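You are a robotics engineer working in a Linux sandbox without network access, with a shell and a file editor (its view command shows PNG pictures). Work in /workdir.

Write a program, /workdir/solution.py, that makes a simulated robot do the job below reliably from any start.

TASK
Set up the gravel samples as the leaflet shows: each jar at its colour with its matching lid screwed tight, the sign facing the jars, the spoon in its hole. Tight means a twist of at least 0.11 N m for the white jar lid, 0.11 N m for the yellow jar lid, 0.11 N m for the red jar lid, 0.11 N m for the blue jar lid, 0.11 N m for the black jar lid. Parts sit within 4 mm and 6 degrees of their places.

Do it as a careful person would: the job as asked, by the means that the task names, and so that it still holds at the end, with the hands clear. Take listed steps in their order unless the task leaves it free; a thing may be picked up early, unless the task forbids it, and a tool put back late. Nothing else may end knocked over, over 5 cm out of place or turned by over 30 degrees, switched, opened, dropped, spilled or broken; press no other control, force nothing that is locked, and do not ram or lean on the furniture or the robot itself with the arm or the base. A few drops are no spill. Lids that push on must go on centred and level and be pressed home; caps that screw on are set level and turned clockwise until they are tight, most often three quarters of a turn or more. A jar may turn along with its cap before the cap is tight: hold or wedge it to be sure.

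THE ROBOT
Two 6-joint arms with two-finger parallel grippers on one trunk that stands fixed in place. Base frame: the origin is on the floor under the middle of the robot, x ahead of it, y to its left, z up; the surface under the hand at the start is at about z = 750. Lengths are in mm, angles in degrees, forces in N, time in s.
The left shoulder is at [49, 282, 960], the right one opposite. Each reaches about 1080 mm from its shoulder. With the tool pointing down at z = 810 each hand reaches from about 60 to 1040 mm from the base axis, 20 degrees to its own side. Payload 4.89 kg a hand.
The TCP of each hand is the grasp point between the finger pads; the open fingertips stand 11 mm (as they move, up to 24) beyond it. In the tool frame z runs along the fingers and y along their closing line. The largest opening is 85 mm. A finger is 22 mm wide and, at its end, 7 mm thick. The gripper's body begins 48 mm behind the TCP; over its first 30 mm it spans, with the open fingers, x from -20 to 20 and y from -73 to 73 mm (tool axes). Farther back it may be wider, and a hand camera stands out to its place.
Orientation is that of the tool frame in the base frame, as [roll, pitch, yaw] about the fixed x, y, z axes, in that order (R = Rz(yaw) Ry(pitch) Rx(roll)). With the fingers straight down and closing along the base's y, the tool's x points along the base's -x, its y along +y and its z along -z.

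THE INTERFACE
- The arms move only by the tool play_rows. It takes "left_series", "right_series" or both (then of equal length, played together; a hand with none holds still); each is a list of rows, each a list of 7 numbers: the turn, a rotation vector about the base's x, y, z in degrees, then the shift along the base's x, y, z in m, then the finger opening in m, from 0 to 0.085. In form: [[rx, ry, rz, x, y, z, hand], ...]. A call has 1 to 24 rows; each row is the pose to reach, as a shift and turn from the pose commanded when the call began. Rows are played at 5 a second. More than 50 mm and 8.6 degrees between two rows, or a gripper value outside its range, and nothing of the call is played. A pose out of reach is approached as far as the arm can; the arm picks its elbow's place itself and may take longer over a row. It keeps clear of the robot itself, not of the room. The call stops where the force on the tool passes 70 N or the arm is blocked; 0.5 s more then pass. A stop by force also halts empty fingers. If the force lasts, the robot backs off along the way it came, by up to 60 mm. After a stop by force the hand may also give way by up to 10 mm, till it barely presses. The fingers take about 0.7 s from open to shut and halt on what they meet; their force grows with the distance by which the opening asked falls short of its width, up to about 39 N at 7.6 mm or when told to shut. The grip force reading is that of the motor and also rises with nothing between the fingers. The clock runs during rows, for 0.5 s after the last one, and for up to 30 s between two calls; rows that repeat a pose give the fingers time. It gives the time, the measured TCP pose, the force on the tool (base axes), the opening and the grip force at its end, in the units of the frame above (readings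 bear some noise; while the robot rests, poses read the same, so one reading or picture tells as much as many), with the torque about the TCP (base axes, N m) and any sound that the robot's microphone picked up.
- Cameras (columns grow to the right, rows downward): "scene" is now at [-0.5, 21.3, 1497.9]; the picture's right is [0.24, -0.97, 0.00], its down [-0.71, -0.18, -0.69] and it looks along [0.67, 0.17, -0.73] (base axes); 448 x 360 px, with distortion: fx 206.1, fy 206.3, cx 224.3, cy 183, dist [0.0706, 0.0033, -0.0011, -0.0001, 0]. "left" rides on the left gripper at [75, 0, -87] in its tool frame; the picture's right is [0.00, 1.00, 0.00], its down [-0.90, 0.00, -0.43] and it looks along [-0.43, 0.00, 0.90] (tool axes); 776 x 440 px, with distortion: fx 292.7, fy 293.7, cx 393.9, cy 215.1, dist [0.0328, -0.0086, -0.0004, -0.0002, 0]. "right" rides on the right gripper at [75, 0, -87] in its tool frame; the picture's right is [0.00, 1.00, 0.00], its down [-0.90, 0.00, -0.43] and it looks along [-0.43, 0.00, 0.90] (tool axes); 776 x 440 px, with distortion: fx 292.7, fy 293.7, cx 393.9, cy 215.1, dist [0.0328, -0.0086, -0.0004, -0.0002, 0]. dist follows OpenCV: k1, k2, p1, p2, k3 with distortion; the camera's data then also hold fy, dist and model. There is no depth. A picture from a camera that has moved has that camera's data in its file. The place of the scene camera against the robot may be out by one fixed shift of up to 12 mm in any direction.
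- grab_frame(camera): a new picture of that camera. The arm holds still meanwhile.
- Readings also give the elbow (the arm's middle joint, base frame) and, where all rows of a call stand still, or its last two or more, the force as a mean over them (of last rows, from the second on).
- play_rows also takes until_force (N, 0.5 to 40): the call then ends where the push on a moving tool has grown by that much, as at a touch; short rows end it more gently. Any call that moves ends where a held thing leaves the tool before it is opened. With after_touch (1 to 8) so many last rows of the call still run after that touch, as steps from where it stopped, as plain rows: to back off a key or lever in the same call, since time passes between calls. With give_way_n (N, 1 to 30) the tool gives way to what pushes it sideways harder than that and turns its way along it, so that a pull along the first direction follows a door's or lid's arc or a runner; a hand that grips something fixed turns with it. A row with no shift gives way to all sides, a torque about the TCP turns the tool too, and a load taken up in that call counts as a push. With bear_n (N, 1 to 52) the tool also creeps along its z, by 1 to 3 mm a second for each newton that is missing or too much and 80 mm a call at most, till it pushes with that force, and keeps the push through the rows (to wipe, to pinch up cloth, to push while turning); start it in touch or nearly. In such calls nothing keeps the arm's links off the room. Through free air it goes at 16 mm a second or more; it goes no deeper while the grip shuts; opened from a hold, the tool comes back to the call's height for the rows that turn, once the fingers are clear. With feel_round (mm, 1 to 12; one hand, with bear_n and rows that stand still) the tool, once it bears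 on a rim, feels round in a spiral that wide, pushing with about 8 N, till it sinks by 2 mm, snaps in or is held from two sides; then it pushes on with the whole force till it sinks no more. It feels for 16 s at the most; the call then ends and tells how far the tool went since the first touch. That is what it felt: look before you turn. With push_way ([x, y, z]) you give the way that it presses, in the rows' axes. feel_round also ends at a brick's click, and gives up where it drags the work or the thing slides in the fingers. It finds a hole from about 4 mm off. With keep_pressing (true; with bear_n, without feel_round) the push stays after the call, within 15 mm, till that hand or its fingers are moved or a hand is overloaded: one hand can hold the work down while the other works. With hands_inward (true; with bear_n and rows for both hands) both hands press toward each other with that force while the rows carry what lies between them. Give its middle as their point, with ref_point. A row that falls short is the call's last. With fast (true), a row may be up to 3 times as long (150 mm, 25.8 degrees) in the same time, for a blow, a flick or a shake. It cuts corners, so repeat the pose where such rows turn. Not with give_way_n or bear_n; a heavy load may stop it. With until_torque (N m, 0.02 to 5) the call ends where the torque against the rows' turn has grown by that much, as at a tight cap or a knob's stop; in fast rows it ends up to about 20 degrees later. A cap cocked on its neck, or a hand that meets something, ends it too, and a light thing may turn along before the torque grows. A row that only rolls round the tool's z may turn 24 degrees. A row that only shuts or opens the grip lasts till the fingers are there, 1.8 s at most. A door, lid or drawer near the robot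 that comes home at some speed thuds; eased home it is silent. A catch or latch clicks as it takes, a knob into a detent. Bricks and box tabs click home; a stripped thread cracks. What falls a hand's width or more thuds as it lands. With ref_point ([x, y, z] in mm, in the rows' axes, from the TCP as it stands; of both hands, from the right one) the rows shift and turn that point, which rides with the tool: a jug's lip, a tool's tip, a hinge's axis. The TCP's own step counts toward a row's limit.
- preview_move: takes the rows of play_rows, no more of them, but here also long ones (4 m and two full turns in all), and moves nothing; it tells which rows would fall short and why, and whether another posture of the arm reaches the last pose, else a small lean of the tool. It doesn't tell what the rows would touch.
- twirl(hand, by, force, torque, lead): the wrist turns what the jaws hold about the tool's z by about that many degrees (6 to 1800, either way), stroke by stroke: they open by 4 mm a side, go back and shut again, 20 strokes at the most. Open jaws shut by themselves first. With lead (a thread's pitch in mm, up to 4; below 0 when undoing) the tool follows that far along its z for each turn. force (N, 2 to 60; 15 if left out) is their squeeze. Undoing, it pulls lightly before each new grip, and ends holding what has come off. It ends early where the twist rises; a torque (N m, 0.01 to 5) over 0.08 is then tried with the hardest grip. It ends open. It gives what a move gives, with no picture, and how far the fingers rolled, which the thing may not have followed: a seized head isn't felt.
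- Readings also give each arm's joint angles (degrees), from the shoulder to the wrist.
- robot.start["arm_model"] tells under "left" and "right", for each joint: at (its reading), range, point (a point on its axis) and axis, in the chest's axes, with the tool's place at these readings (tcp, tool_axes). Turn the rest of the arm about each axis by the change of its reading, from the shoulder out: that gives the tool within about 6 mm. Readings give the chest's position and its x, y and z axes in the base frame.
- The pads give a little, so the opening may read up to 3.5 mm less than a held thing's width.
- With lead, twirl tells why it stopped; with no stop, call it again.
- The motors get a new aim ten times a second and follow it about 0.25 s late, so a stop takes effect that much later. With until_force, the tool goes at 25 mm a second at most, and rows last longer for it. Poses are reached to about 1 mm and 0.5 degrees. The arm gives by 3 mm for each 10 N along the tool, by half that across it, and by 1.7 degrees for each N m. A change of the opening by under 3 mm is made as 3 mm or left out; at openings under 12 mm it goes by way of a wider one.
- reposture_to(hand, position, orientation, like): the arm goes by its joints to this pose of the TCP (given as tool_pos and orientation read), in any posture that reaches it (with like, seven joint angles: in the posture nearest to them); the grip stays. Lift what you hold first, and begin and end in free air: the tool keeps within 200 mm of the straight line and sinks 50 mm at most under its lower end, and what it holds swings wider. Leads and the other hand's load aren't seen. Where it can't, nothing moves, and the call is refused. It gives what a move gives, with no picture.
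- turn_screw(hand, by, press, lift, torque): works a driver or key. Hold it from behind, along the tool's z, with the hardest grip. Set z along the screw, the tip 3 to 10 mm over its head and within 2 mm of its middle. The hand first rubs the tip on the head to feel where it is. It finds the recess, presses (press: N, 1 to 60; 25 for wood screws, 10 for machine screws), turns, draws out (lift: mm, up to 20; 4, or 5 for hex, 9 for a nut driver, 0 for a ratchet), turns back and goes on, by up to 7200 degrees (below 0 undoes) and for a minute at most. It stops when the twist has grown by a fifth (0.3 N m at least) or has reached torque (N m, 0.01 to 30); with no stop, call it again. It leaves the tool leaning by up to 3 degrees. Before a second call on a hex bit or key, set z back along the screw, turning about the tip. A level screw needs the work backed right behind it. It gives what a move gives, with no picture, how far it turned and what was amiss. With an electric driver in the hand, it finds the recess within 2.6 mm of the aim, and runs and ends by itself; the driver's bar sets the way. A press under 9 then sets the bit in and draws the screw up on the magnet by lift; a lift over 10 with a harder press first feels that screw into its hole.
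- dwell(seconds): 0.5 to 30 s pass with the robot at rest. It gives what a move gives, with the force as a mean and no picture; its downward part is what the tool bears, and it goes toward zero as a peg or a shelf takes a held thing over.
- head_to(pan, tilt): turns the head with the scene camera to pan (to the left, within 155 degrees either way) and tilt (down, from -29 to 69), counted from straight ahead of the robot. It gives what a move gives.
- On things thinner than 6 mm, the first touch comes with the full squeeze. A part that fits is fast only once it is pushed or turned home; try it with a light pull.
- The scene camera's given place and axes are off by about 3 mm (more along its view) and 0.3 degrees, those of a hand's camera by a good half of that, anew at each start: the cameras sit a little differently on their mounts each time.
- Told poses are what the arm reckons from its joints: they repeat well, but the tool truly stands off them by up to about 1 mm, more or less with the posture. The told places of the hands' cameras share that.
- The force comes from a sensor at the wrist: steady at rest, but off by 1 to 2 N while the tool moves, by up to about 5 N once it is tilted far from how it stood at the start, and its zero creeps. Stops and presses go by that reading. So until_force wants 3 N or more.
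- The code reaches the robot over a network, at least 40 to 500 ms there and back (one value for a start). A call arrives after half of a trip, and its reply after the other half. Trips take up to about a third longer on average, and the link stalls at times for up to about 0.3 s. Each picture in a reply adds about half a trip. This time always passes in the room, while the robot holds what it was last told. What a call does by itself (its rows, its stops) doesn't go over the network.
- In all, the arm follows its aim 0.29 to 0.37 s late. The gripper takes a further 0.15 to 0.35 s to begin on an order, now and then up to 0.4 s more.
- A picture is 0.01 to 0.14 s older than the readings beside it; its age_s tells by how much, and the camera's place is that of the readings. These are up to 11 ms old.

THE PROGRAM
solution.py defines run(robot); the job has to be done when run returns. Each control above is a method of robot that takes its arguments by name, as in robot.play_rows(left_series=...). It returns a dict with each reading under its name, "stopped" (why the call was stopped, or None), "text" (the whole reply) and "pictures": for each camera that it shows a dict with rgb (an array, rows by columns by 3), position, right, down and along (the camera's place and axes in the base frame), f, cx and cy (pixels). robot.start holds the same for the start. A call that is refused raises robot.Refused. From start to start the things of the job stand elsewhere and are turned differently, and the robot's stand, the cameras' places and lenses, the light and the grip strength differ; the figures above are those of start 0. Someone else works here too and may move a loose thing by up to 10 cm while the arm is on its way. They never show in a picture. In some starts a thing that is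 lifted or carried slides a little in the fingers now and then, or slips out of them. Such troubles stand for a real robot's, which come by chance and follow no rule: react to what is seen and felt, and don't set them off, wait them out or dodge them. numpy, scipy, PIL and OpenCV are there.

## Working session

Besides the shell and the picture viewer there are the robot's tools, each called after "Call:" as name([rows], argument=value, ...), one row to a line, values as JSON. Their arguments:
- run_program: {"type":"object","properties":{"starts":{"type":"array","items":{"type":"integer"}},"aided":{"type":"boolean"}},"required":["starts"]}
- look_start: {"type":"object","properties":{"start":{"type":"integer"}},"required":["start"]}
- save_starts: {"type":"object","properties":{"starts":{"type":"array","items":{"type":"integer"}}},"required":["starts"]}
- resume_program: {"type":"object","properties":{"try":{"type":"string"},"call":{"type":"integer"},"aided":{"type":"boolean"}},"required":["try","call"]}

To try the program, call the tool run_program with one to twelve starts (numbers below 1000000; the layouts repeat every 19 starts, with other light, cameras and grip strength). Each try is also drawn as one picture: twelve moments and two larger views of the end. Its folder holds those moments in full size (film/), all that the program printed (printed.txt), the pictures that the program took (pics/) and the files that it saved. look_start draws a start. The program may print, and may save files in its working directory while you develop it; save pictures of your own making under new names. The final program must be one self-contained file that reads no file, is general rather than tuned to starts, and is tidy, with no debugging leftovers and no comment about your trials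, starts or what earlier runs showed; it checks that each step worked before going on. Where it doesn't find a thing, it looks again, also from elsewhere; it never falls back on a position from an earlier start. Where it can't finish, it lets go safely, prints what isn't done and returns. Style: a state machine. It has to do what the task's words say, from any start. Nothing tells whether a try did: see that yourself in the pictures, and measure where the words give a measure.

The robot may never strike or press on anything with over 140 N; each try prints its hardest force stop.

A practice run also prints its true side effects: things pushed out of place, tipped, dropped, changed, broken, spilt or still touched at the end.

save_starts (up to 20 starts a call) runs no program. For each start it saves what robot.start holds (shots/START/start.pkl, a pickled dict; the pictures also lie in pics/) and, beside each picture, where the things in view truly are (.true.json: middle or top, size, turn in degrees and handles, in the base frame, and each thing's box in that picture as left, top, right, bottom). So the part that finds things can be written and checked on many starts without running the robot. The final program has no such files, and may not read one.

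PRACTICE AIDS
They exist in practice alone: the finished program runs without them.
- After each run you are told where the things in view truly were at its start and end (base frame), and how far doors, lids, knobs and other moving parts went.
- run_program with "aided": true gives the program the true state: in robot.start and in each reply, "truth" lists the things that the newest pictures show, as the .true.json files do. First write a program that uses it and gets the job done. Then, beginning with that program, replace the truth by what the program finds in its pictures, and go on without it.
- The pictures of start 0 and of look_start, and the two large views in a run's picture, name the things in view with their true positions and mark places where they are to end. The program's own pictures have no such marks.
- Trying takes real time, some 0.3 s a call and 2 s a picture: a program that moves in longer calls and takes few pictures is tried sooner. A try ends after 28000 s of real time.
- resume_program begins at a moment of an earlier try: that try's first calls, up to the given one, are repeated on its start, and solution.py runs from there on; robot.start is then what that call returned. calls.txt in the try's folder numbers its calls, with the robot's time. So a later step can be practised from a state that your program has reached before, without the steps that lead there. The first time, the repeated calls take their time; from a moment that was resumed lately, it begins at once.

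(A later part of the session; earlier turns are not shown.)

```bash
cd /workdir; cat dev/p7_job.py
```

```text
# ---------------------------------------------------------------- the job

CARRY_Z = WELL_Z + 88.0   # a foot at this height clears the jars and their lids
STAND_GRIP = np.array([0.0, -6.0, 3.0])  # from the middle of its top: a finger in two wells each
TIGHT_Z = WELL_Z + 59.5   # the foot of a lid that is screwed home
TIGHT_TORQUE = 0.135      # the 0.11 asked for, and a margin for the sensor
TIP = 23.5                # how far the shut fingertips stand beyond the TCP
LID_HEIGHT = 13.5
STROKE, LAST_STROKE = 255.0, 55.0
MOST_OVERHANG = 7.5       # of the sign's top; its middle is then nearly 3 mm off
MOST_TRIES = 8
SPIRAL = [(0, 0), (1.2, 0), (-1.2, 0), (0, 1), (0, -1), (2.4, 0), (-2.4, 0),
          (1, 1.8), (-1, -1.8), (-1, 1.8), (1, -1.8)]


class Job:
    """The state machine. Each state does one step, checks it and gives the next state."""

    def __init__(self, robot):
        self.robot = robot
        self.hands = {side: Hand(robot, side) for side in ("left", "right")}
        self.hands["left"].other, self.hands["right"].other = self.hands["right"], self.hands["left"]
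        self.jars = {colour: Jar(colour) for colour in reversed(COLOURS)}
        self.sign = Sign("sign", SLOT)
        self.parts = [*self.jars.values(), *map(Lid, COLOURS), self.sign, Spoon("spoon", HOLE)]
        self.part = self.stand = self.table = None
        self.trays = {}
        self.tries = 0

    def run(self):
        state = self.survey
        while state:
            try:
                state = state()
            except (Trouble, self.robot.Refused) as trouble:
                print(f"{state.__name__} ({self.part.name if self.part else 'stand'}): {trouble}")
                state = None if state == self.finish else self.recover

    @property
    def hand(self):
        return self.hands[self.part.side]

    @property
    def watcher(self):
        return self.hand.other

    # ------------------------------------------------------------ states: the stand

    def survey(self):
        """Find the stand, the trays, the parts and the table's front edge."""
        for side, hand in self.hands.items():
            wide = self.scout(hand)
            tray, _ = find_tray(wide, self.stand[:2] + [0, 280 * hand.sign])
            near = hand.look_at(at(tray, TRAY_Z), 340, -25 * hand.sign * self.tries)
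            self.trays[side], met = find_tray(near, tray[:2])
            if met < 0.35:
                raise Trouble(f"no tray on the {side}")
            for part in self.loose(side):
                part.pose = self.find(part, [wide, near])
            if side == "left":
                hand.park()
        if self.table is None:
            between = np.mean(list(self.trays.values()), axis=0)
            table, met = find_table_edge(hand.look_at(at(between, TABLE_Z) - 70 * X, 400, 90), between)
            if met < 0.5:
                raise Trouble("the table's edge doesn't show")
            self.table = table
        hand.park()
        return self.arrange

    def arrange(self):
        """Bring the stand to where both hands can work on it, unless it is there."""
        goal = self.best_stand_frame()
        if self.stand_margin(self.stand[:2], self.stand[2]) > min(self.stand_margin(goal[:2], goal[2]) - 12, 10):
            return self.gauge
        self.count_try()
        hand, grasp = self.plan_stand_grip(goal)
        hand.travel(hand.within_reach(grasp.at_height(TRAVEL_Z + 20)), opening=80.0)
        before, self.stand = self.stand, self.find_stand(hand.look())
        if apart(before, self.stand) > 8 or abs(wrap(before[2] - self.stand[2])) > 3:
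            hand.park()
            return self.arrange
        grasp = stand_pose(self.stand) @ stand_pose(before).inverse() @ grasp
        hand.move(grasp.shifted(70 * UP), grasp.shifted(26 * UP))
        before, self.stand = self.stand, self.find_stand(hand.look())
        if apart(before, self.stand) > 4 or abs(wrap(before[2] - self.stand[2])) > 3:
            raise Trouble("it has moved")
        if not hand.move(grasp, step=4.0, until_force=5):
            raise Trouble("the fingers didn't go into the wells")
        if abs(hand.grip(45.0) - 56.0) > 4:
            raise Trouble("the fingers didn't get hold of it")
        way = self.plan_stand_way(hand, grasp, goal)
        hand.move(way[0], step=10.0)
        hand.move(*way[1:], step=20.0)
        hand.move(way[-1].shifted(-45 * UP), step=3.0, until_force=7)
        hand.unload()
        hand.grip(76.0)
        self.stand = goal
        self.stand = self.find_stand(hand.look_at(at(goal, STAND_Z), 300, heading(way[-1].axes)))
        hand.park()
        return self.arrange

    def gauge(self):
        """Learn how each camera sits on its hand, from looking at the stand from several sides."""
        for hand in self.hands.values():
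            views = [hand.look_at(at(self.stand, STAND_Z), 240, -hand.sign * yaw, lean)
                     for yaw, lean in ((-50, 0), (40, 0), (130, 0), (60, 22))]
            frames = np.array([self.find_stand(view) for view in views])
            if apart(frames, frames[-1]).max() > 15:
                self.stand = frames[-1]
                raise Trouble("it moved while the cameras were gauged")
            hand.mount, self.stand = calibrate(views, frames)
            hand.gain = hand.gain * np.mean([white_balance(v, self.stand) for v in views], axis=0)
            if min(fit([v], stand_shape, self.stand, [0.05] * 3, (2,))[1] for v in views) < 0.6:
                raise Trouble(f"the {hand.side} camera's views don't agree")
            hand.park()
        return self.choose

    # ------------------------------------------------------------ states: one part

    def choose(self):
        """Take up the next part in the leaflet's order."""
        self.part = next((part for part in self.parts if not part.done), None)
        if self.part is None:
            return self.inspect
        self.watch()
        return self.check if self.part.placed else self.locate

    def hunt(self):
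        """Look for the part afresh, from other sides each time."""
        self.count_try()
        hand, tray = self.hand, self.trays[self.part.side]
        swing = 25 * (self.part.tries % 3)
        views = [hand.look_at(at(tray, TRAY_Z), 360, -hand.sign * (yaw - swing), lean)
                 for yaw, lean in ((20, 15), (90, 0))]
        tray, met = find_tray(views[-1], tray[:2])
        if met > 0.35:
            self.trays[hand.side] = tray
        self.part.pose = None
        for part in self.loose(hand.side):
            part.pose = self.find(part, views) or part.pose
        return self.locate if self.part.pose else self.check

    def locate(self):
        """Measure the part from close by."""
        part, hand = self.part, self.hand
        if part.pose is None:
            return self.hunt
        if isinstance(part, Flat):
            views = [hand.look_at(part.pose @ (60 * UP), 215, heading(part.pose.axes) + yaw, 38)
                     for yaw in (75, 125)]
        else:
            hand.travel(self.plan_grip().shifted(part.approach * UP), opening=part.opening)
            views = [hand.look()]
        rough = self.spot(part, views, part.pose.point)
        if rough is None:
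            return self.hunt
        part.pose, met = part.refine(views, scatter(rough), part.standing_spread)
        return self.grasp if met > 0.45 else self.hunt

    def grasp(self):
        part, hand = self.part, self.hand
        grasp = self.plan_grip()
        above = grasp.shifted(part.approach * UP)
        if apart(above.point, hand.pose.point) > 20 or np.abs(above.axes - hand.pose.axes).max() > 0.1:
            hand.travel(above, opening=part.opening)
        else:
            hand.move(above)
        if not hand.move(grasp, step=5.0, until_force=5):
            raise Trouble("the fingers met something on the way down")
        nominal = grasp.inverse() @ Pose(part.pose.point, yawed(heading(grasp.axes) + 180))
        hand.settle(part.pose.point, nominal.point)
        if isinstance(part, Round):
            pose, met = part.refine([hand.look()], [part.pose], part.standing_spread)
            if met < 0.3 or apart(pose.point, part.pose.point) > 4:
                raise Trouble("it isn't between the fingers")
        if abs(hand.grip(part.squeeze) - part.width) > 2.4:
            raise Trouble(f"the fingers shut to {hand.read('grip_width')} mm")
        part.taken_at = hand.pose
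        part.in_hand = Pose((hand.pose.inverse() @ part.pose.point) * [1, 0, 1] + hand.bias * Y, nominal.axes)
        hand.move(hand.pose.shifted(25 * UP), step=9.0)
        return self.carry

    def carry(self):
        """Bring the held part over its place."""
        part, hand = self.part, self.hand
        goal = self.plan_put(part.in_hand).shifted((CARRY_Z - part.rest) * UP)
        hand.travel(goal, over=goal.point[2] + (50 if self.sign.placed else 25), step=30.0)
        return self.align

    def align(self):
        """See with both cameras where the stand is and how the part sits in the fingers."""
        part, hand = self.part, self.hand
        self.watch()
        self.check_hold()
        held = hand.pose @ part.in_hand
        own, other = hand.look(), self.watcher.look().without(hand.solids())
        seen = self.find_stand(other.without([held @ part.solid]))
        before, self.stand = self.stand, seen
        if apart(place(before, part.seat, 0), place(seen, part.seat, 0)) > 10:
            self.count_try()
            return self.carry
        bare = own.without([held @ part.solid, *self.solids(placed=True)])
        frame, met = fit([bare], stand_shape, seen, [2.0, 2.0, 0.1])
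        if met > 0.45:
            other.eye = other.eye + place(frame, part.seat, 0) - place(seen, part.seat, 0)
            self.stand = frame
        views = [self.screened(view, held.point) for view in (own, other)]
        pose, met = part.refine(views, [held], part.held_spread)
        if met < part.sure:
            slid, slid_met = part.refine(views, slips(hand.pose, part.in_hand), part.held_spread)
            if slid_met > met + 0.15:
                pose, met = slid, slid_met
        if met > 0.4:
            part.in_hand = hand.pose.inverse() @ pose
            hand.bias += 0.6 * (part.in_hand.point[1] - hand.bias)
        part.aim = place(self.stand, part.seat, part.rest)
        if isinstance(part, Lid):
            jar = self.jars[part.colour]
            pose, met = jar.refine([v.without([held @ part.solid]) for v in views],
                                   [self.seated(jar)], [0.7, 0.7, 0, 0, 0, 0])
            if met > 0.35 and apart(pose.point, part.aim) < 2.5:
                part.aim = at(pose.point, part.rest)
        return self.insert

    def insert(self):
        """Lower the part into its place, feeling round it where it meets the rim."""
        part, hand = self.part, self.hand
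        put = self.plan_put(part.in_hand)
        put = put.shifted(part.aim - put @ part.in_hand.point)
        foot, rise = part.in_hand.point, part.entry - part.rest
        if not hand.move(put.shifted((CARRY_Z - part.rest - 4) * UP), put.shifted((rise + 13) * UP),
                         step=5.0, until_force=5):
            raise Trouble("it met something above its place")
        for offset in SPIRAL[:part.probes + 2 * part.tries]:
            shift = yawed(self.stand[2]) @ at(offset, 0.0)
            hand.settle(part.aim + shift, foot)
            start = hand.pose
            hand.move(start.shifted(-(rise + 19) * UP), step=2.0, until_force=4)
            if isinstance(part, Jar) and not self.sunk():
                hand.feel_in()
            self.check_hold()
            if self.sunk():
                return self.release
            hand.nudge((start.point[2] - hand.pose.point[2] + GIVE * hand.read("force")[2]) * UP)
        raise Trouble("it doesn't go in")

    def release(self):
        part, hand = self.part, self.hand
        hand.unload()
        for play in part.loosening:
            hand.grip(part.width + play)
        part.in_hand, part.placed = None, True
        if isinstance(part, Lid):
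            hand.rise(28)
            return self.screw
        hand.rise(80)
        return self.check

    def screw(self):
        """Turn the lid on under the shut fingertips, whose press keeps the jar from turning along."""
        part = self.part
        above = Pose(at(part.aim, part.rest + LID_HEIGHT + TIP + 9), tool(0))
        part.side = max((self.hand, self.watcher), key=lambda hand: min(hand.slack(above), 12)).side
        hand = self.hand
        above = Pose(above.point, tool(hand.bearing(above)[0] + (STROKE + LAST_STROKE) / 2))
        self.watch()
        hand.travel(above, over=CARRY_Z + 32, opening=0.0)
        for stroke in range(5):
            hand.settle(above.point)
            if hand.move(hand.pose.at_height(TIGHT_Z + LID_HEIGHT + TIP - 4), step=2.0, until_force=4):
                raise Trouble("it isn't on its jar")
            idle = hand.read("moment")[2]
            hand.twist(STROKE, 30 if stroke else 18, until_torque=TIGHT_TORQUE)
            if stroke and abs(hand.pose.point[2] - TIP - LID_HEIGHT - TIGHT_Z) < 3.5:
                # The hand swings back after a stop, so the last turn runs on till the fingertips slip.
                part.tight = hand.twist(LAST_STROKE, 36 + 2 * stroke) - idle > TIGHT_TORQUE
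            hand.nudge((0.5 * max(hand.read("force")[2], 0.0) + 9) * UP)
            if part.tight:
                hand.rise(50)
                return self.check
            hand.move(above)
        raise Trouble("it doesn't get tight")

    def check(self):
        """See that the part sits in its place; where that is in doubt, with the other camera too."""
        part = self.part
        self.watch()
        view = self.watcher.look().without(self.hand.solids())
        self.stand, placed = self.find_stand(view), part.placed
        self.verify(part, [view])
        if not part.done:
            self.watcher.park()
            facing = self.stand[2] + 90 + 15 * (part.tries % 3 - 1)
            view = self.hand.look_at(self.seated(part) @ (50 * UP), 260, facing, 35)
            self.stand, part.placed = self.find_stand(view), placed
            self.verify(part, [view])
        if part.done:
            return self.steady if self.sign.done else self.choose
        if not part.placed:
            return self.hunt
        self.count_try()
        if isinstance(part, Lid):
            part.aim = part.pose.point
            return self.screw
        part.placed = False
        return self.grasp

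    def steady(self):
        """Look along the sign from above, and tip it upright if it leans far in its loose slot."""
        sign, hand = self.sign, self.hands[self.sign.side]
        hold = max((sign.nominal_hold(*hold).inverse() for hold in sign.holds),
                   key=lambda hold: min(hand.slack(self.seated(sign).shifted(50 * UP) @ hold), 10))
        hand.travel(self.seated(sign).shifted(50 * UP) @ hold, opening=40.0)
        view = hand.look()
        frame, met = fit([view.without(self.solids(placed=True))], stand_shape, self.stand, [2.0, 2.0, 0.1])
        if met > 0.35:
            self.stand = frame
        overhang = sign.overhang(view, self.seated(sign))
        if abs(overhang) < MOST_OVERHANG or self.part.tries > 2:
            return self.choose
        self.count_try()
        around = self.seated(sign) @ Pose(-0.7 * np.sign(overhang) * Y) @ hold
        if not hand.move(around, step=5.0, until_force=4):
            raise Trouble("the fingers met the sign")
        hand.settle(around.point)
        for play in sign.righting:
            hand.grip(sign.width + play)
        return self.steady

    # ------------------------------------------------------------ states: the end, and trouble

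    def inspect(self):
        """Look over the whole stand once more."""
        hand = self.hands["right"]
        self.hands["left"].park()
        views = [hand.look_at(at(self.stand, STAND_Z + 45), 270, self.stand[2] + 90 + yaw, 38)
                 for yaw in (25, -15)]
        self.stand = self.find_stand(views[0])
        for part in self.parts:
            self.verify(part, views)
        if all(part.done for part in self.parts):
            return self.finish
        self.count_try()
        hand.park()
        return self.choose

    def recover(self):
        """Get clear, and go on from what the hand still holds."""
        owner = self.part or self
        owner.tries += 1
        if owner.tries > MOST_TRIES:
            return self.finish
        if self.part is None:
            for hand in self.hands.values():
                self.let_go(hand)
                hand.park()
            return self.inspect if any(part.placed for part in self.parts) else self.survey
        self.watcher.park()
        if self.part.in_hand is not None and self.hand.laden:
            return self.carry
        self.part.in_hand = None
        self.let_go(self.hand)
        return self.check if self.part.placed else self.hunt

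    def finish(self):
        left = [part.name for part in self.parts if not part.done]
        print("Not done: " + ", ".join(left) if left else "All parts are in place.")
        for hand in self.hands.values():
            self.let_go(hand)
            hand.park()

    # ------------------------------------------------------------ helpers: handling

    def count_try(self):
        owner = self.part or self
        owner.tries += 1
        if owner.tries > MOST_TRIES:
            raise Trouble("too many tries")

    def sunk(self):
        """Whether the held part's foot is well below the rim of its place."""
        part = self.part
        return part.entry - (self.hand.pose @ part.in_hand.point)[2] > min(0.55 * (part.entry - part.rest), 5)

    def check_hold(self):
        if not self.hand.laden:
            raise Trouble("it slipped out of the fingers")

    def let_go(self, hand):
        """Set down what the hand holds, open it a little and rise."""
        if hand.laden:
            if self.part and self.part.in_hand:
                back = self.part.taken_at
                hand.travel(back.shifted(25 * UP), over=back.point[2] + 140, step=30.0)
                hand.move(back.shifted(-8 * UP), step=3.0, until_force=5)
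                self.part.in_hand = None
            elif not self.part:
                hand.move(hand.pose.at_height(STAND_Z - 10), step=3.0, until_force=7)
            hand.unload()
            hand.grip(min(hand.read("grip_width") + 14, 85.0))
        hand.rise(max(TRAVEL_Z - hand.pose.point[2], 1.0))

    def watch(self):
        """Put the free hand where its camera has the part's place in view, out of the other's way."""
        part, hand, watcher = self.part, self.hand, self.watcher
        put = self.plan_put(part.in_hand or part.nominal_hold(0))
        poses = [put.shifted(rise * UP) for rise in (0, 50, 100)]
        if isinstance(part, Lid):
            poses += [Pose(put.point, tool(yaw)) for yaw in range(0, 360, 45)]
        if part.pose and not part.placed:
            poses += hand.between(poses[2], Pose(at(part.pose.point, TRAVEL_Z - 60), put.axes), 100.0)
        facing = np.clip(watcher.sign * (self.stand[2] + 90) - 12, -60, 0)
        options = []
        for aside in (0, 12, 24, 36):
            for back in (0, 20, 40, 70):
                post = watcher.vantage(place(self.stand, part.seat, STAND_Z + 40), 365 + back,
                                       watcher.sign * (facing - aside), 40)
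                options.append((min(hand.gap(poses, post), 20 + 10 * part.tries) - 0.3 * aside - 0.2 * back, post))
        post = max(options, key=lambda option: option[0])[1]
        if np.linalg.norm(post.point - watcher.pose.point) > 12:
            watcher.travel(post, opening=85.0)

    # ------------------------------------------------------------ helpers: seeing

    def loose(self, side):
        return [part for part in self.parts if part.side == side and not part.placed]

    def seated(self, part):
        z = TIGHT_Z if isinstance(part, Lid) else part.rest
        return Pose(place(self.stand, part.seat, z), yawed(self.stand[2]))

    def solids(self, placed):
        """The other parts' shapes: those on the stand, or those that aren't."""
        return [(self.seated(part) if placed else part.pose) @ part.solid for part in self.parts
                if part.placed == placed and (placed or part is not self.part and part.pose)]

    def screened(self, view, point):
        """The view without the parts on the stand that are nearer to it than the point."""
        return view.without([solid for solid in self.solids(placed=True)
                             if apart(solid.mean(0), point) > 30 and np.ptp(solid, axis=0).max() < 110
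                             and apart(solid.mean(0), view.eye) < apart(point, view.eye)])

    def scout(self, hand):
        """A wide view that shows the stand; the camera's colours are balanced on its wood."""
        for ahead, aside, yaw in ((500, 190, 0), (420, 260, -15), (560, 120, -30), (380, 100, 15)):
            point = hand.base + [ahead + 15 * self.tries, -hand.sign * aside, 0]
            hand.travel(Pose(at(point, TABLE_Z + 380), tool(hand.sign * yaw, 20)), opening=85.0)
            view = hand.look()
            frame, met = fit_stand(view, search_stand(view, [view.eye[0] + 340, 0], [400, 500]))
            if met > 0.6:
                gain = white_balance(view, frame)
                self.stand, hand.gain, view.rgb = frame, hand.gain * gain, view.rgb * np.float32(gain)
                return view
        raise Trouble("it is nowhere to be seen")

    def find_stand(self, view):
        """The stand's frame in this view, even if it has been moved."""
        load = [stand_pose(self.stand).inverse() @ solid for solid in self.solids(placed=True)]

        def fitted(guess):
            return fit_stand(view.without([stand_pose(guess) @ solid for solid in load]), guess)

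        frame, met = fitted(self.stand)
        if met < 0.6:
            frame, met = max((frame, met), fitted(search_stand(view, self.stand[:2], 300)),
                             key=lambda found: found[1])
        if met < 0.45:
            raise Trouble("the stand doesn't show")
        return frame

    def spot(self, part, views, near=None):
        """The rough pose of a standing part, close to a point or else anywhere about its tray."""
        tray = self.trays[part.side]
        area = grid(tray[:2], 250.0, 2.5) if near is None else grid(near[:2], 60.0, 2.0)
        score = cv2.blur(np.mean([part.search(view, area, tray[2]) for view in views], axis=0), (3, 3))
        if near is None:
            score -= 0.25 * (outside(tray, TRAY_HALF, area) > -15)
            score[(outside(self.stand, STAND_HALF, area) < 12) | (local(tray, area)[..., 1] > 135)] = 0
        else:
            score[apart(area, near) > 20] = 0
        xy = area.reshape(-1, 2)[score.argmax()]
        if score.max() < 0.2:
            return None
        return Pose(at(xy, TRAY_Z if outside(tray, TRAY_HALF, xy) < 0 else TABLE_Z), yawed(tray[2]))

    def find(self, part, views):
        """Where the part stands, if anywhere about its tray; the last view is the nearest."""
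        rough = self.spot(part, views)
        if rough is None:
            return None
        pose, met = part.refine(views[-1:], scatter(rough), part.standing_spread)
        return pose if met > 0.6 else rough

    def verify(self, part, views):
        """Note whether the views show the part at its place, and whether it is home there."""
        home = self.seated(part)
        views = [self.screened(view, home.point) for view in views]
        pose, met = part.refine(views, [home, home.shifted(5 * UP)], part.seated_spread)
        part.placed = met > 0.3 if part.placed else met > 0.55 and part.shows(views, pose) > 0.2
        part.pose = pose if part.placed else None
        loose = isinstance(part, Lid) and not part.tight
        part.done = part.placed and abs(pose.point[2] - home.point[2]) < 3 and not loose

    # ------------------------------------------------------------ helpers: planning

    def obstacles(self):
        """Points on all that a hand has to miss."""
        rim = lattice(np.linspace(-1, 1, 15), [-1, 1], [0])[:, :2]
        rim = np.vstack([rim, rim[:, ::-1]])
        rims = [place(tray, TRAY_HALF * rim, RIM_Z) for tray in self.trays.values()]
        return np.vstack([*self.solids(True), *self.solids(False), *rims,
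                          place(self.stand, STAND_HALF * rim, STAND_Z)])

    def plan_put(self, in_hand):
        """The tool's pose with the part in its place, the fingers clear of its neighbours."""
        part, hand = self.part, self.hand
        seat = place(self.stand, part.seat, part.rest)
        poses = [Pose(seat, yawed(self.stand[2] + yaw)) @ in_hand.inverse() for yaw in part.put_yaws]
        return max(poses, key=lambda pose: min(self.room(pose), 15, 165 - abs(hand.roll(pose))))

    def room(self, pose):
        """The arm's slack with the part carried above that pose."""
        return self.hand.slack(pose.at_height(CARRY_Z + self.part.grip_height))

    def plan_grip(self):
        """The most upright grip that reaches the part and its place and misses all else."""
        part, hand, points = self.part, self.hand, self.obstacles()
        options = []
        for lean, along in part.holds:
            in_hand = part.nominal_hold(lean, along)
            later = self.room(self.plan_put(in_hand))
            for rank, yaw in enumerate(part.grip_yaws):
                pose = Pose(part.pose.point, yawed(heading(part.pose.axes) + yaw)) @ in_hand.inverse()
                gap = min(clearance(pose, part.opening, points), 12)
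                margin = min(later, self.room(pose), 165 - abs(hand.roll(pose)), 4 * gap, 15)
                options.append((margin + 0.3 * gap - 0.1 * (lean + along) - 0.15 * rank, pose))
        return max(options, key=lambda option: option[0])[1]

    def stand_margin(self, xy, yaw):
        """The least margin of the stand at these places: to reach, edges and other things."""
        xy, axes = np.asarray(xy)[..., None, :], yawed(yaw)[:2, :2]
        wells, rim = xy + np.array(list(WELLS.values())) @ axes.T, xy + STAND_BORDER @ axes.T
        left, right = self.hands.values()

        def slack(hand, seats, kind, swing, lean):
            return hand.slack(Pose(at(seats, CARRY_Z + kind.grip_height), tool(yaw + swing, lean)))

        margins = [np.maximum(slack(right, wells, Lid, 0, 0), slack(left, wells, Lid, 0, 0)),
                   slack(right, wells, Lid, 140, 20), slack(left, wells, Jar, 30, 24),
                   np.maximum(*(slack(right, xy + axes @ HOLE, Spoon, 180, lean) for lean in (0, 30))),
                   2 * local(self.table, rim)[..., 0] + 30]
        margins += [3 * outside(tray, TRAY_HALF, rim) - 9 for tray in self.trays.values()]
        margins += [3 * (apart(rim, part.pose.point) - 25) for part in self.parts if part.pose]
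        if self.sign.pose:
            sign = np.array([*self.sign.pose.point[:2], heading(self.sign.pose.axes)])
            margins.append(outside(sign, [80, 0], wells) - 70)
        facing = 3 * (68 - abs(wrap(yaw + 90)))
        return np.minimum(np.min([m.min(-1) for m in margins], axis=0), facing)

    def best_stand_frame(self):
        area = grid(np.mean(list(self.trays.values()), axis=0)[:2], [150, 90], 3.0).reshape(-1, 2)
        options = []
        for yaw in range(-150, -29, 3):
            score = (np.minimum(self.stand_margin(area, yaw), 36) - 0.05 * apart(area, self.hands["right"].base)
                     - 0.4 * abs(yaw + 90))
            options.append((score.max(), np.array([*area[score.argmax()], yaw])))
        return max(options, key=lambda option: option[0])[1]

    def plan_stand_grip(self, goal):
        point = stand_pose(self.stand) @ STAND_GRIP
        points = np.vstack(self.solids(False))
        options = []
        for hand in self.hands.values():
            for yaw in (self.stand[2] - 90, self.stand[2] + 90):
                for lean in (0, 4, 8, 12, 16):
                    pose = Pose(point, tool(yaw, lean))
                    end = stand_pose(goal) @ stand_pose(self.stand).inverse() @ pose
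                    margin = min(hand.slack(pose.shifted(70 * UP)), hand.slack(end), 20,
                                 2 * clearance(pose, 80, points), *(4 * (172 - abs(hand.roll(p))) for p in (pose, end)))
                    options.append((margin - 0.3 * lean - 0.005 * abs(hand.roll(end) - hand.roll(pose)), hand, pose))
        return max(options, key=lambda option: option[0])[1:]

    def plan_stand_way(self, hand, grasp, goal):
        """Tool poses that lift the stand, turn it where there is room and bring it over its goal."""
        in_hand = grasp.inverse() @ stand_pose(self.stand)
        start, end = (pose.shifted(30 * UP) for pose in (grasp, stand_pose(goal) @ in_hand.inverse()))
        tall = np.vstack([solid for solid in self.solids(False) if solid[:, 2].max() > STAND_Z])
        options = []
        for xy in grid(goal[:2] + [25, 0], [25, 75], 25.0).reshape(-1, 2):
            way = [start, *(Pose(at(xy, start.point[2]), p.axes) for p in (start, end)), end]
            poses = [p @ in_hand for a, b in zip(way, way[1:]) for p in hand.between(a, b, 20)]
            gaps = [outside(np.array([*p.point[:2], heading(p.axes)]), STAND_HALF, tall).min() for p in poses]
            cost = np.sum(np.minimum(np.subtract(gaps, 25), 0) ** 2)
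            options.append((cost + apart(xy, start.point) + 1.1 * apart(xy, end.point), way))
        return min(options, key=lambda option: option[0])[1]


def run(robot):
    Job(robot).run()
```

```bash
cd /workdir; cat dev/p1_core.py dev/p2_view.py
```

```text
"""Set up the gravel sample stand: jars, lids, sign and spoon, in the leaflet's order.

Lengths are in mm, angles in degrees, forces in N and torques in N m, all in the base frame.
"""
import copy

import cv2
import numpy as np
from scipy.optimize import least_squares
from scipy.spatial.distance import cdist
from scipy.spatial.transform import Rotation

COLOURS = ("white", "yellow", "red", "blue", "black")
TABLE_Z = 750.0
TRAY_HALF, TRAY_Z, RIM_Z = 110.0, TABLE_Z + 4.0, TABLE_Z + 12.0

# The stand's x runs from the white well to the black one, its y from the marks to the slot.
STAND_HALF = np.array([125.0, 44.0])
STAND_Z, WELL_Z = TABLE_Z + 28.0, TABLE_Z + 8.0
WELLS = {colour: np.array([48.0 * (i - 2), -6.0]) for i, colour in enumerate(COLOURS)}
WELL_R = 20.0
MARK_Y, MARK_HALF = -36.0, np.array([17.0, 6.0])
SLOT, SLOT_HALF = np.array([0.0, 32.0]), np.array([81.5, 2.3])
HOLE, HOLE_R = np.array([108.0, 32.0]), 6.75

TRAVEL_Z = TABLE_Z + 168.0  # an empty hand clears the sign from this height on
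GIVE = 0.33  # mm that the arm gives along the tool for each newton

X, Y, UP = np.eye(3)
CAMERA = np.array([75.0, 0.0, -87.0])
SQUARE = np.array([[-1, -1], [1, -1], [1, 1], [-1, 1]])


# ---------------------------------------------------------------- geometry

def turn(vector):
    return Rotation.from_rotvec(vector, degrees=True).as_matrix()


def yawed(angle):
    return turn([0.0, 0.0, angle])


def wrap(angle):
    return (angle + 180.0) % 360.0 - 180.0


def unit(v):
    return v / np.maximum(np.linalg.norm(v, axis=-1, keepdims=True), 1e-9)


def at(xy, z):
    """Points with the x and y of xy, at height z."""
    xy = np.asarray(xy, float)
    return np.stack(np.broadcast_arrays(xy[..., 0], xy[..., 1], z), -1)


def apart(a, b):
    """Level distance between points."""
    return np.linalg.norm(np.asarray(a)[..., :2] - np.asarray(b)[..., :2], axis=-1)


def place(frame, xy, z):
    """Base points of what lies at xy in a level frame (x, y, yaw)."""
    return at(np.asarray(xy)[..., :2] @ yawed(frame[2])[:2, :2].T + frame[:2], z)


def local(frame, points):
    return (np.asarray(points)[..., :2] - frame[:2]) @ yawed(frame[2])[:2, :2]


def outside(frame, half, points):
    """Level distance of points from a rectangle; negative within it."""
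    d = np.abs(local(frame, points)) - half
    return np.linalg.norm(np.maximum(d, 0), axis=-1) + np.minimum(d.max(-1), 0)


def grid(centre, half, step):
    half = np.broadcast_to(half, 2)
    axes = [c + np.arange(-h, h + step / 2, step) for c, h in zip(centre, half)]
    return np.stack(np.meshgrid(*axes, indexing="ij"), -1)


def tool(yaw, lean=0.0):
    """Fingers down with the camera looking along yaw, then leant that way about the closing line."""
    return yawed(yaw) @ turn([0.0, -lean, 0.0]) @ np.diag([-1.0, 1.0, -1.0])


def heading(axes):
    """The yaw of a tool or of a part, told by its y."""
    return np.degrees(np.arctan2(-axes[0, 1], axes[1, 1]))


def rotvec(axes):
    return Rotation.from_matrix(axes).as_rotvec(degrees=True)


def tilt(axes):
    return np.degrees(np.arccos(np.clip(axes[2, 2], -1, 1)))


def lattice(xs, ys, zs):
    return np.stack(np.meshgrid(xs, ys, zs), -1).reshape(-1, 3).astype(float)


def rings(radius, heights, count=12):
    angles = np.linspace(0, 2 * np.pi, count, endpoint=False)
    return np.vstack([at(radius * np.column_stack([np.cos(angles), np.sin(angles)]), z)
                      for z in heights])


class Pose:
    """A place and three axes; a @ b is the pose or the points b, given in a, in a's parent."""

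    def __init__(self, point, axes=np.eye(3)):
        self.point, self.axes = np.array(point, float), np.array(axes, float)

    def __matmul__(self, other):
        if isinstance(other, Pose):
            return Pose(self @ other.point, self.axes @ other.axes)
        return np.asarray(other) @ self.axes.T + self.point

    def inverse(self):
        return Pose(-self.point @ self.axes, self.axes.T)

    def shifted(self, by):
        return Pose(self.point + by, self.axes)

    def at_height(self, z):
        return Pose(at(self.point, z), self.axes)


def gripper_boxes(opening):
    """The hand as boxes in the tool frame: pads, links, knuckles, and last the body and camera."""
    y = opening / 2
    tip = np.sqrt(57.0 ** 2 - (y - 5.0) ** 2) - 32.3  # the fingers swing on 57 mm links
    finger = np.array([[[-11, 11], [y, y + 12], [tip - 38, tip]],
                       [[-16, 16], [y, y + 29], [-45, tip - 37]]])
    knuckle = 58 + 0.36 * y
    return np.vstack([finger, np.sort(finger * [[1], [-1], [1]]),
                      [[[-21, 21], [-knuckle, knuckle], [-83, -45]],
                       [[-50, 95], [-40, 40], [-240, -83]]]])


def clearance(pose, opening, points):
    """How far the hand in that pose stays from the points."""
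    boxes = gripper_boxes(opening)
    p = (pose.inverse() @ points)[:, None]
    d = np.maximum(boxes[..., 0] - p, p - boxes[..., 1])
    return np.min(np.linalg.norm(np.maximum(d, 0), axis=-1) + np.minimum(d.max(-1), 0), initial=99)


# ---------------------------------------------------------------- pictures

class View:
    """A hand camera's picture, with its mount error and colour cast taken out."""

    def __init__(self, picture, mount, gain):
        self.picture = picture
        self.told = np.array([picture["right"], picture["down"], picture["along"]], float).T
        self.remount(mount)
        rgb = np.asarray(picture["rgb"], np.float32)
        self.rgb = cv2.GaussianBlur(rgb, (0, 0), 0.7) * np.float32(gain)
        self.clear = np.pad(np.ones(np.subtract(rgb.shape[:2], 6), np.float32), 3)

    def remount(self, mount):
        self.eye = np.asarray(self.picture["position"]) + self.told @ mount[:3]
        self.axes = self.told @ turn(mount[3:])
        self.slop = 1.0 if mount.any() else 2.5  # pixels by which an edge may miss

    def project(self, points):
        p = self.picture
        points = (points - self.eye) @ self.axes
        depth = np.maximum(points[..., 2], 1.0)
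        x, y = points[..., 0] / depth, points[..., 1] / depth
        k1, k2, p1, p2, k3 = p.get("dist", np.zeros(5))
        r2 = np.minimum(x * x + y * y, 3.0)
        k = 1 + r2 * (k1 + r2 * (k2 + r2 * k3)) + np.clip(2 * (p1 * y + p2 * x), -0.1, 0.1)
        return np.stack([p["f"] * (x * k + p2 * r2) + p["cx"],
                         p.get("fy", p["f"]) * (y * k + p1 * r2) + p["cy"]], -1)

    def without(self, solids):
        """The same view, blind where it shows these convex solids."""
        view = copy.copy(self)
        view.clear = self.clear.copy()
        for points in solids:
            if ((points - self.eye) @ self.axes[:, 2]).min() > 5:
                cv2.fillConvexPoly(view.clear, cv2.convexHull(np.int32(self.project(points) + 0.5)), 0)
        return view

    def sees(self, points):
        ahead = (points - self.eye) @ self.axes[:, 2] > 5
        return ahead & (pick(self.clear, self.project(points)) > 0.99)

    def colours(self, points):
        return pick(self.rgb, self.project(points))


def pick(image, pixels):
    """Interpolated values of an image at pixel places of any shape."""
    count, width = pixels.size // 2, 512
    rows = np.zeros((count // width + 1, width, 2), np.float32)
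    rows.reshape(-1, 2)[:count] = np.clip(pixels.reshape(-1, 2), -9, 9999)
    values = cv2.remap(image, rows, None, cv2.INTER_LINEAR)
    return values.reshape(-1, *image.shape[2:])[:count].reshape(pixels.shape[:-1] + image.shape[2:])


# An outline is an array of rows: a point, the edge's direction there, and whether it shows.

def edge(a, b, count, shows=True):
    points = np.linspace(a, b, 2 * count + 1)[1::2]
    return np.column_stack([points, np.tile(unit(b - a), (count, 1)), np.full(count, shows)])


def arc(centre, u, v, radius, angles, shows=True):
    c, s = np.cos(np.radians(angles))[:, None], np.sin(np.radians(angles))[:, None]
    return np.column_stack([centre + radius * (c * u + s * v), c * v - s * u,
                            np.broadcast_to(shows, len(angles))])


def drum(eye, radius, low, high):
    """The near arcs and the two flanks of a cylinder about z, between two heights."""
    u = unit(at(eye, 0.0))
    v = np.array([-u[1], u[0], 0.0])
    graze = np.arccos(radius / max(np.hypot(*eye[:2]), 1.01 * radius))
    angles = np.degrees(graze) * np.linspace(-0.9, 0.9, 13)
    arcs = [arc(z * UP, u, v, radius, angles, graze > 0.7) for z in (low, high)]
    sides = [radius * (np.cos(graze) * u + side * np.sin(graze) * v) for side in (-1, 1)]
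    flanks = [edge(at(s, low), at(s, high), int((high - low) / 3), graze > 0.7) for s in sides]
    return np.vstack(arcs), np.vstack(flanks)


def posed(pose, outline):
    return np.column_stack([pose @ outline[:, :3], outline[:, 3:6] @ pose.axes.T, outline[:, 6]])


def find_edges(view, outline, reach):
    """The strongest edge within reach pixels of each point: its pixel, normal and weight."""
    pixels = view.project(outline[:, :3])
    along = unit(view.project(outline[:, :3] + 0.5 * outline[:, 3:6]) - pixels)
    normal = along[:, ::-1] * [1, -1]
    steps = np.arange(-reach - 1.5, reach + 1.6, 0.5)
    line = pixels[:, None] + steps[:, None] * normal[:, None]
    profile = sum(pick(view.rgb, line + k * along[:, None]) for k in (-1.5, 0, 1.5)) / 3
    slope = np.linalg.norm(profile[:, 4:] - profile[:, :-4], axis=-1)
    steps, rows = steps[2:-2], np.arange(len(pixels))
    best = (slope * np.exp(-0.4 * (steps / reach) ** 2))[:, 1:-1].argmax(1) + 1
    best = np.clip(best + slope[rows[:, None], best[:, None] + [-1, 0, 1]].argmax(1) - 1,
                   1, len(steps) - 2)
    a, b, c = (slope[rows, best + k] for k in (-1, 0, 1))
    offset = steps[best] + np.clip(0.25 * (c - a) / np.maximum(2 * b - a - c, 1e-6), -0.5, 0.5)
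    seen = (outline[:, 6] > 0) & (pick(view.clear, line).min(1) > 0.99)
    weight = seen * (b >= np.maximum(a, c)) * np.clip((b - 2.0) / 10.0, 0, 1)
    return pixels + offset[:, None] * normal, normal, weight, seen


def misfit(view, outline, edges):
    pixels, normal, weight, _ = edges
    return ((view.project(outline[:, :3]) - pixels) * normal).sum(1) * weight


def soften(error, scale=0.6):
    """Pixel errors as residuals in which strays count for little."""
    return np.sign(error) * np.sqrt(np.log1p((error / scale) ** 2))


def matches(view, outline):
    """How many points of the outline lie on an edge, and how many are in sight."""
    edges = _, _, weight, seen = find_edges(view, outline, 3)
    return np.sum((np.abs(misfit(view, outline, edges)) < view.slop * weight) & (weight > 0.1)), seen.sum()


def fit(views, shape, guess, spread, reaches=(5, 3, 2)):
    """Fit shape(q, eye) to the views' edges. Gives q and the share of its outline that is met."""
    guess = q = np.array(guess, float)
    for reach in reaches:
        found = [find_edges(view, shape(q, view.eye), reach) for view in views]

        def residuals(q):
            errors = [soften(misfit(v, shape(q, v.eye), e)) for v, e in zip(views, found)]
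            return np.concatenate(errors + [(q - guess) / spread])

        q = least_squares(residuals, q, x_scale=spread, max_nfev=12).x
    met, seen = np.sum([matches(view, shape(q, view.eye)) for view in views], axis=0)
    return q, met / max(seen, 20)
```

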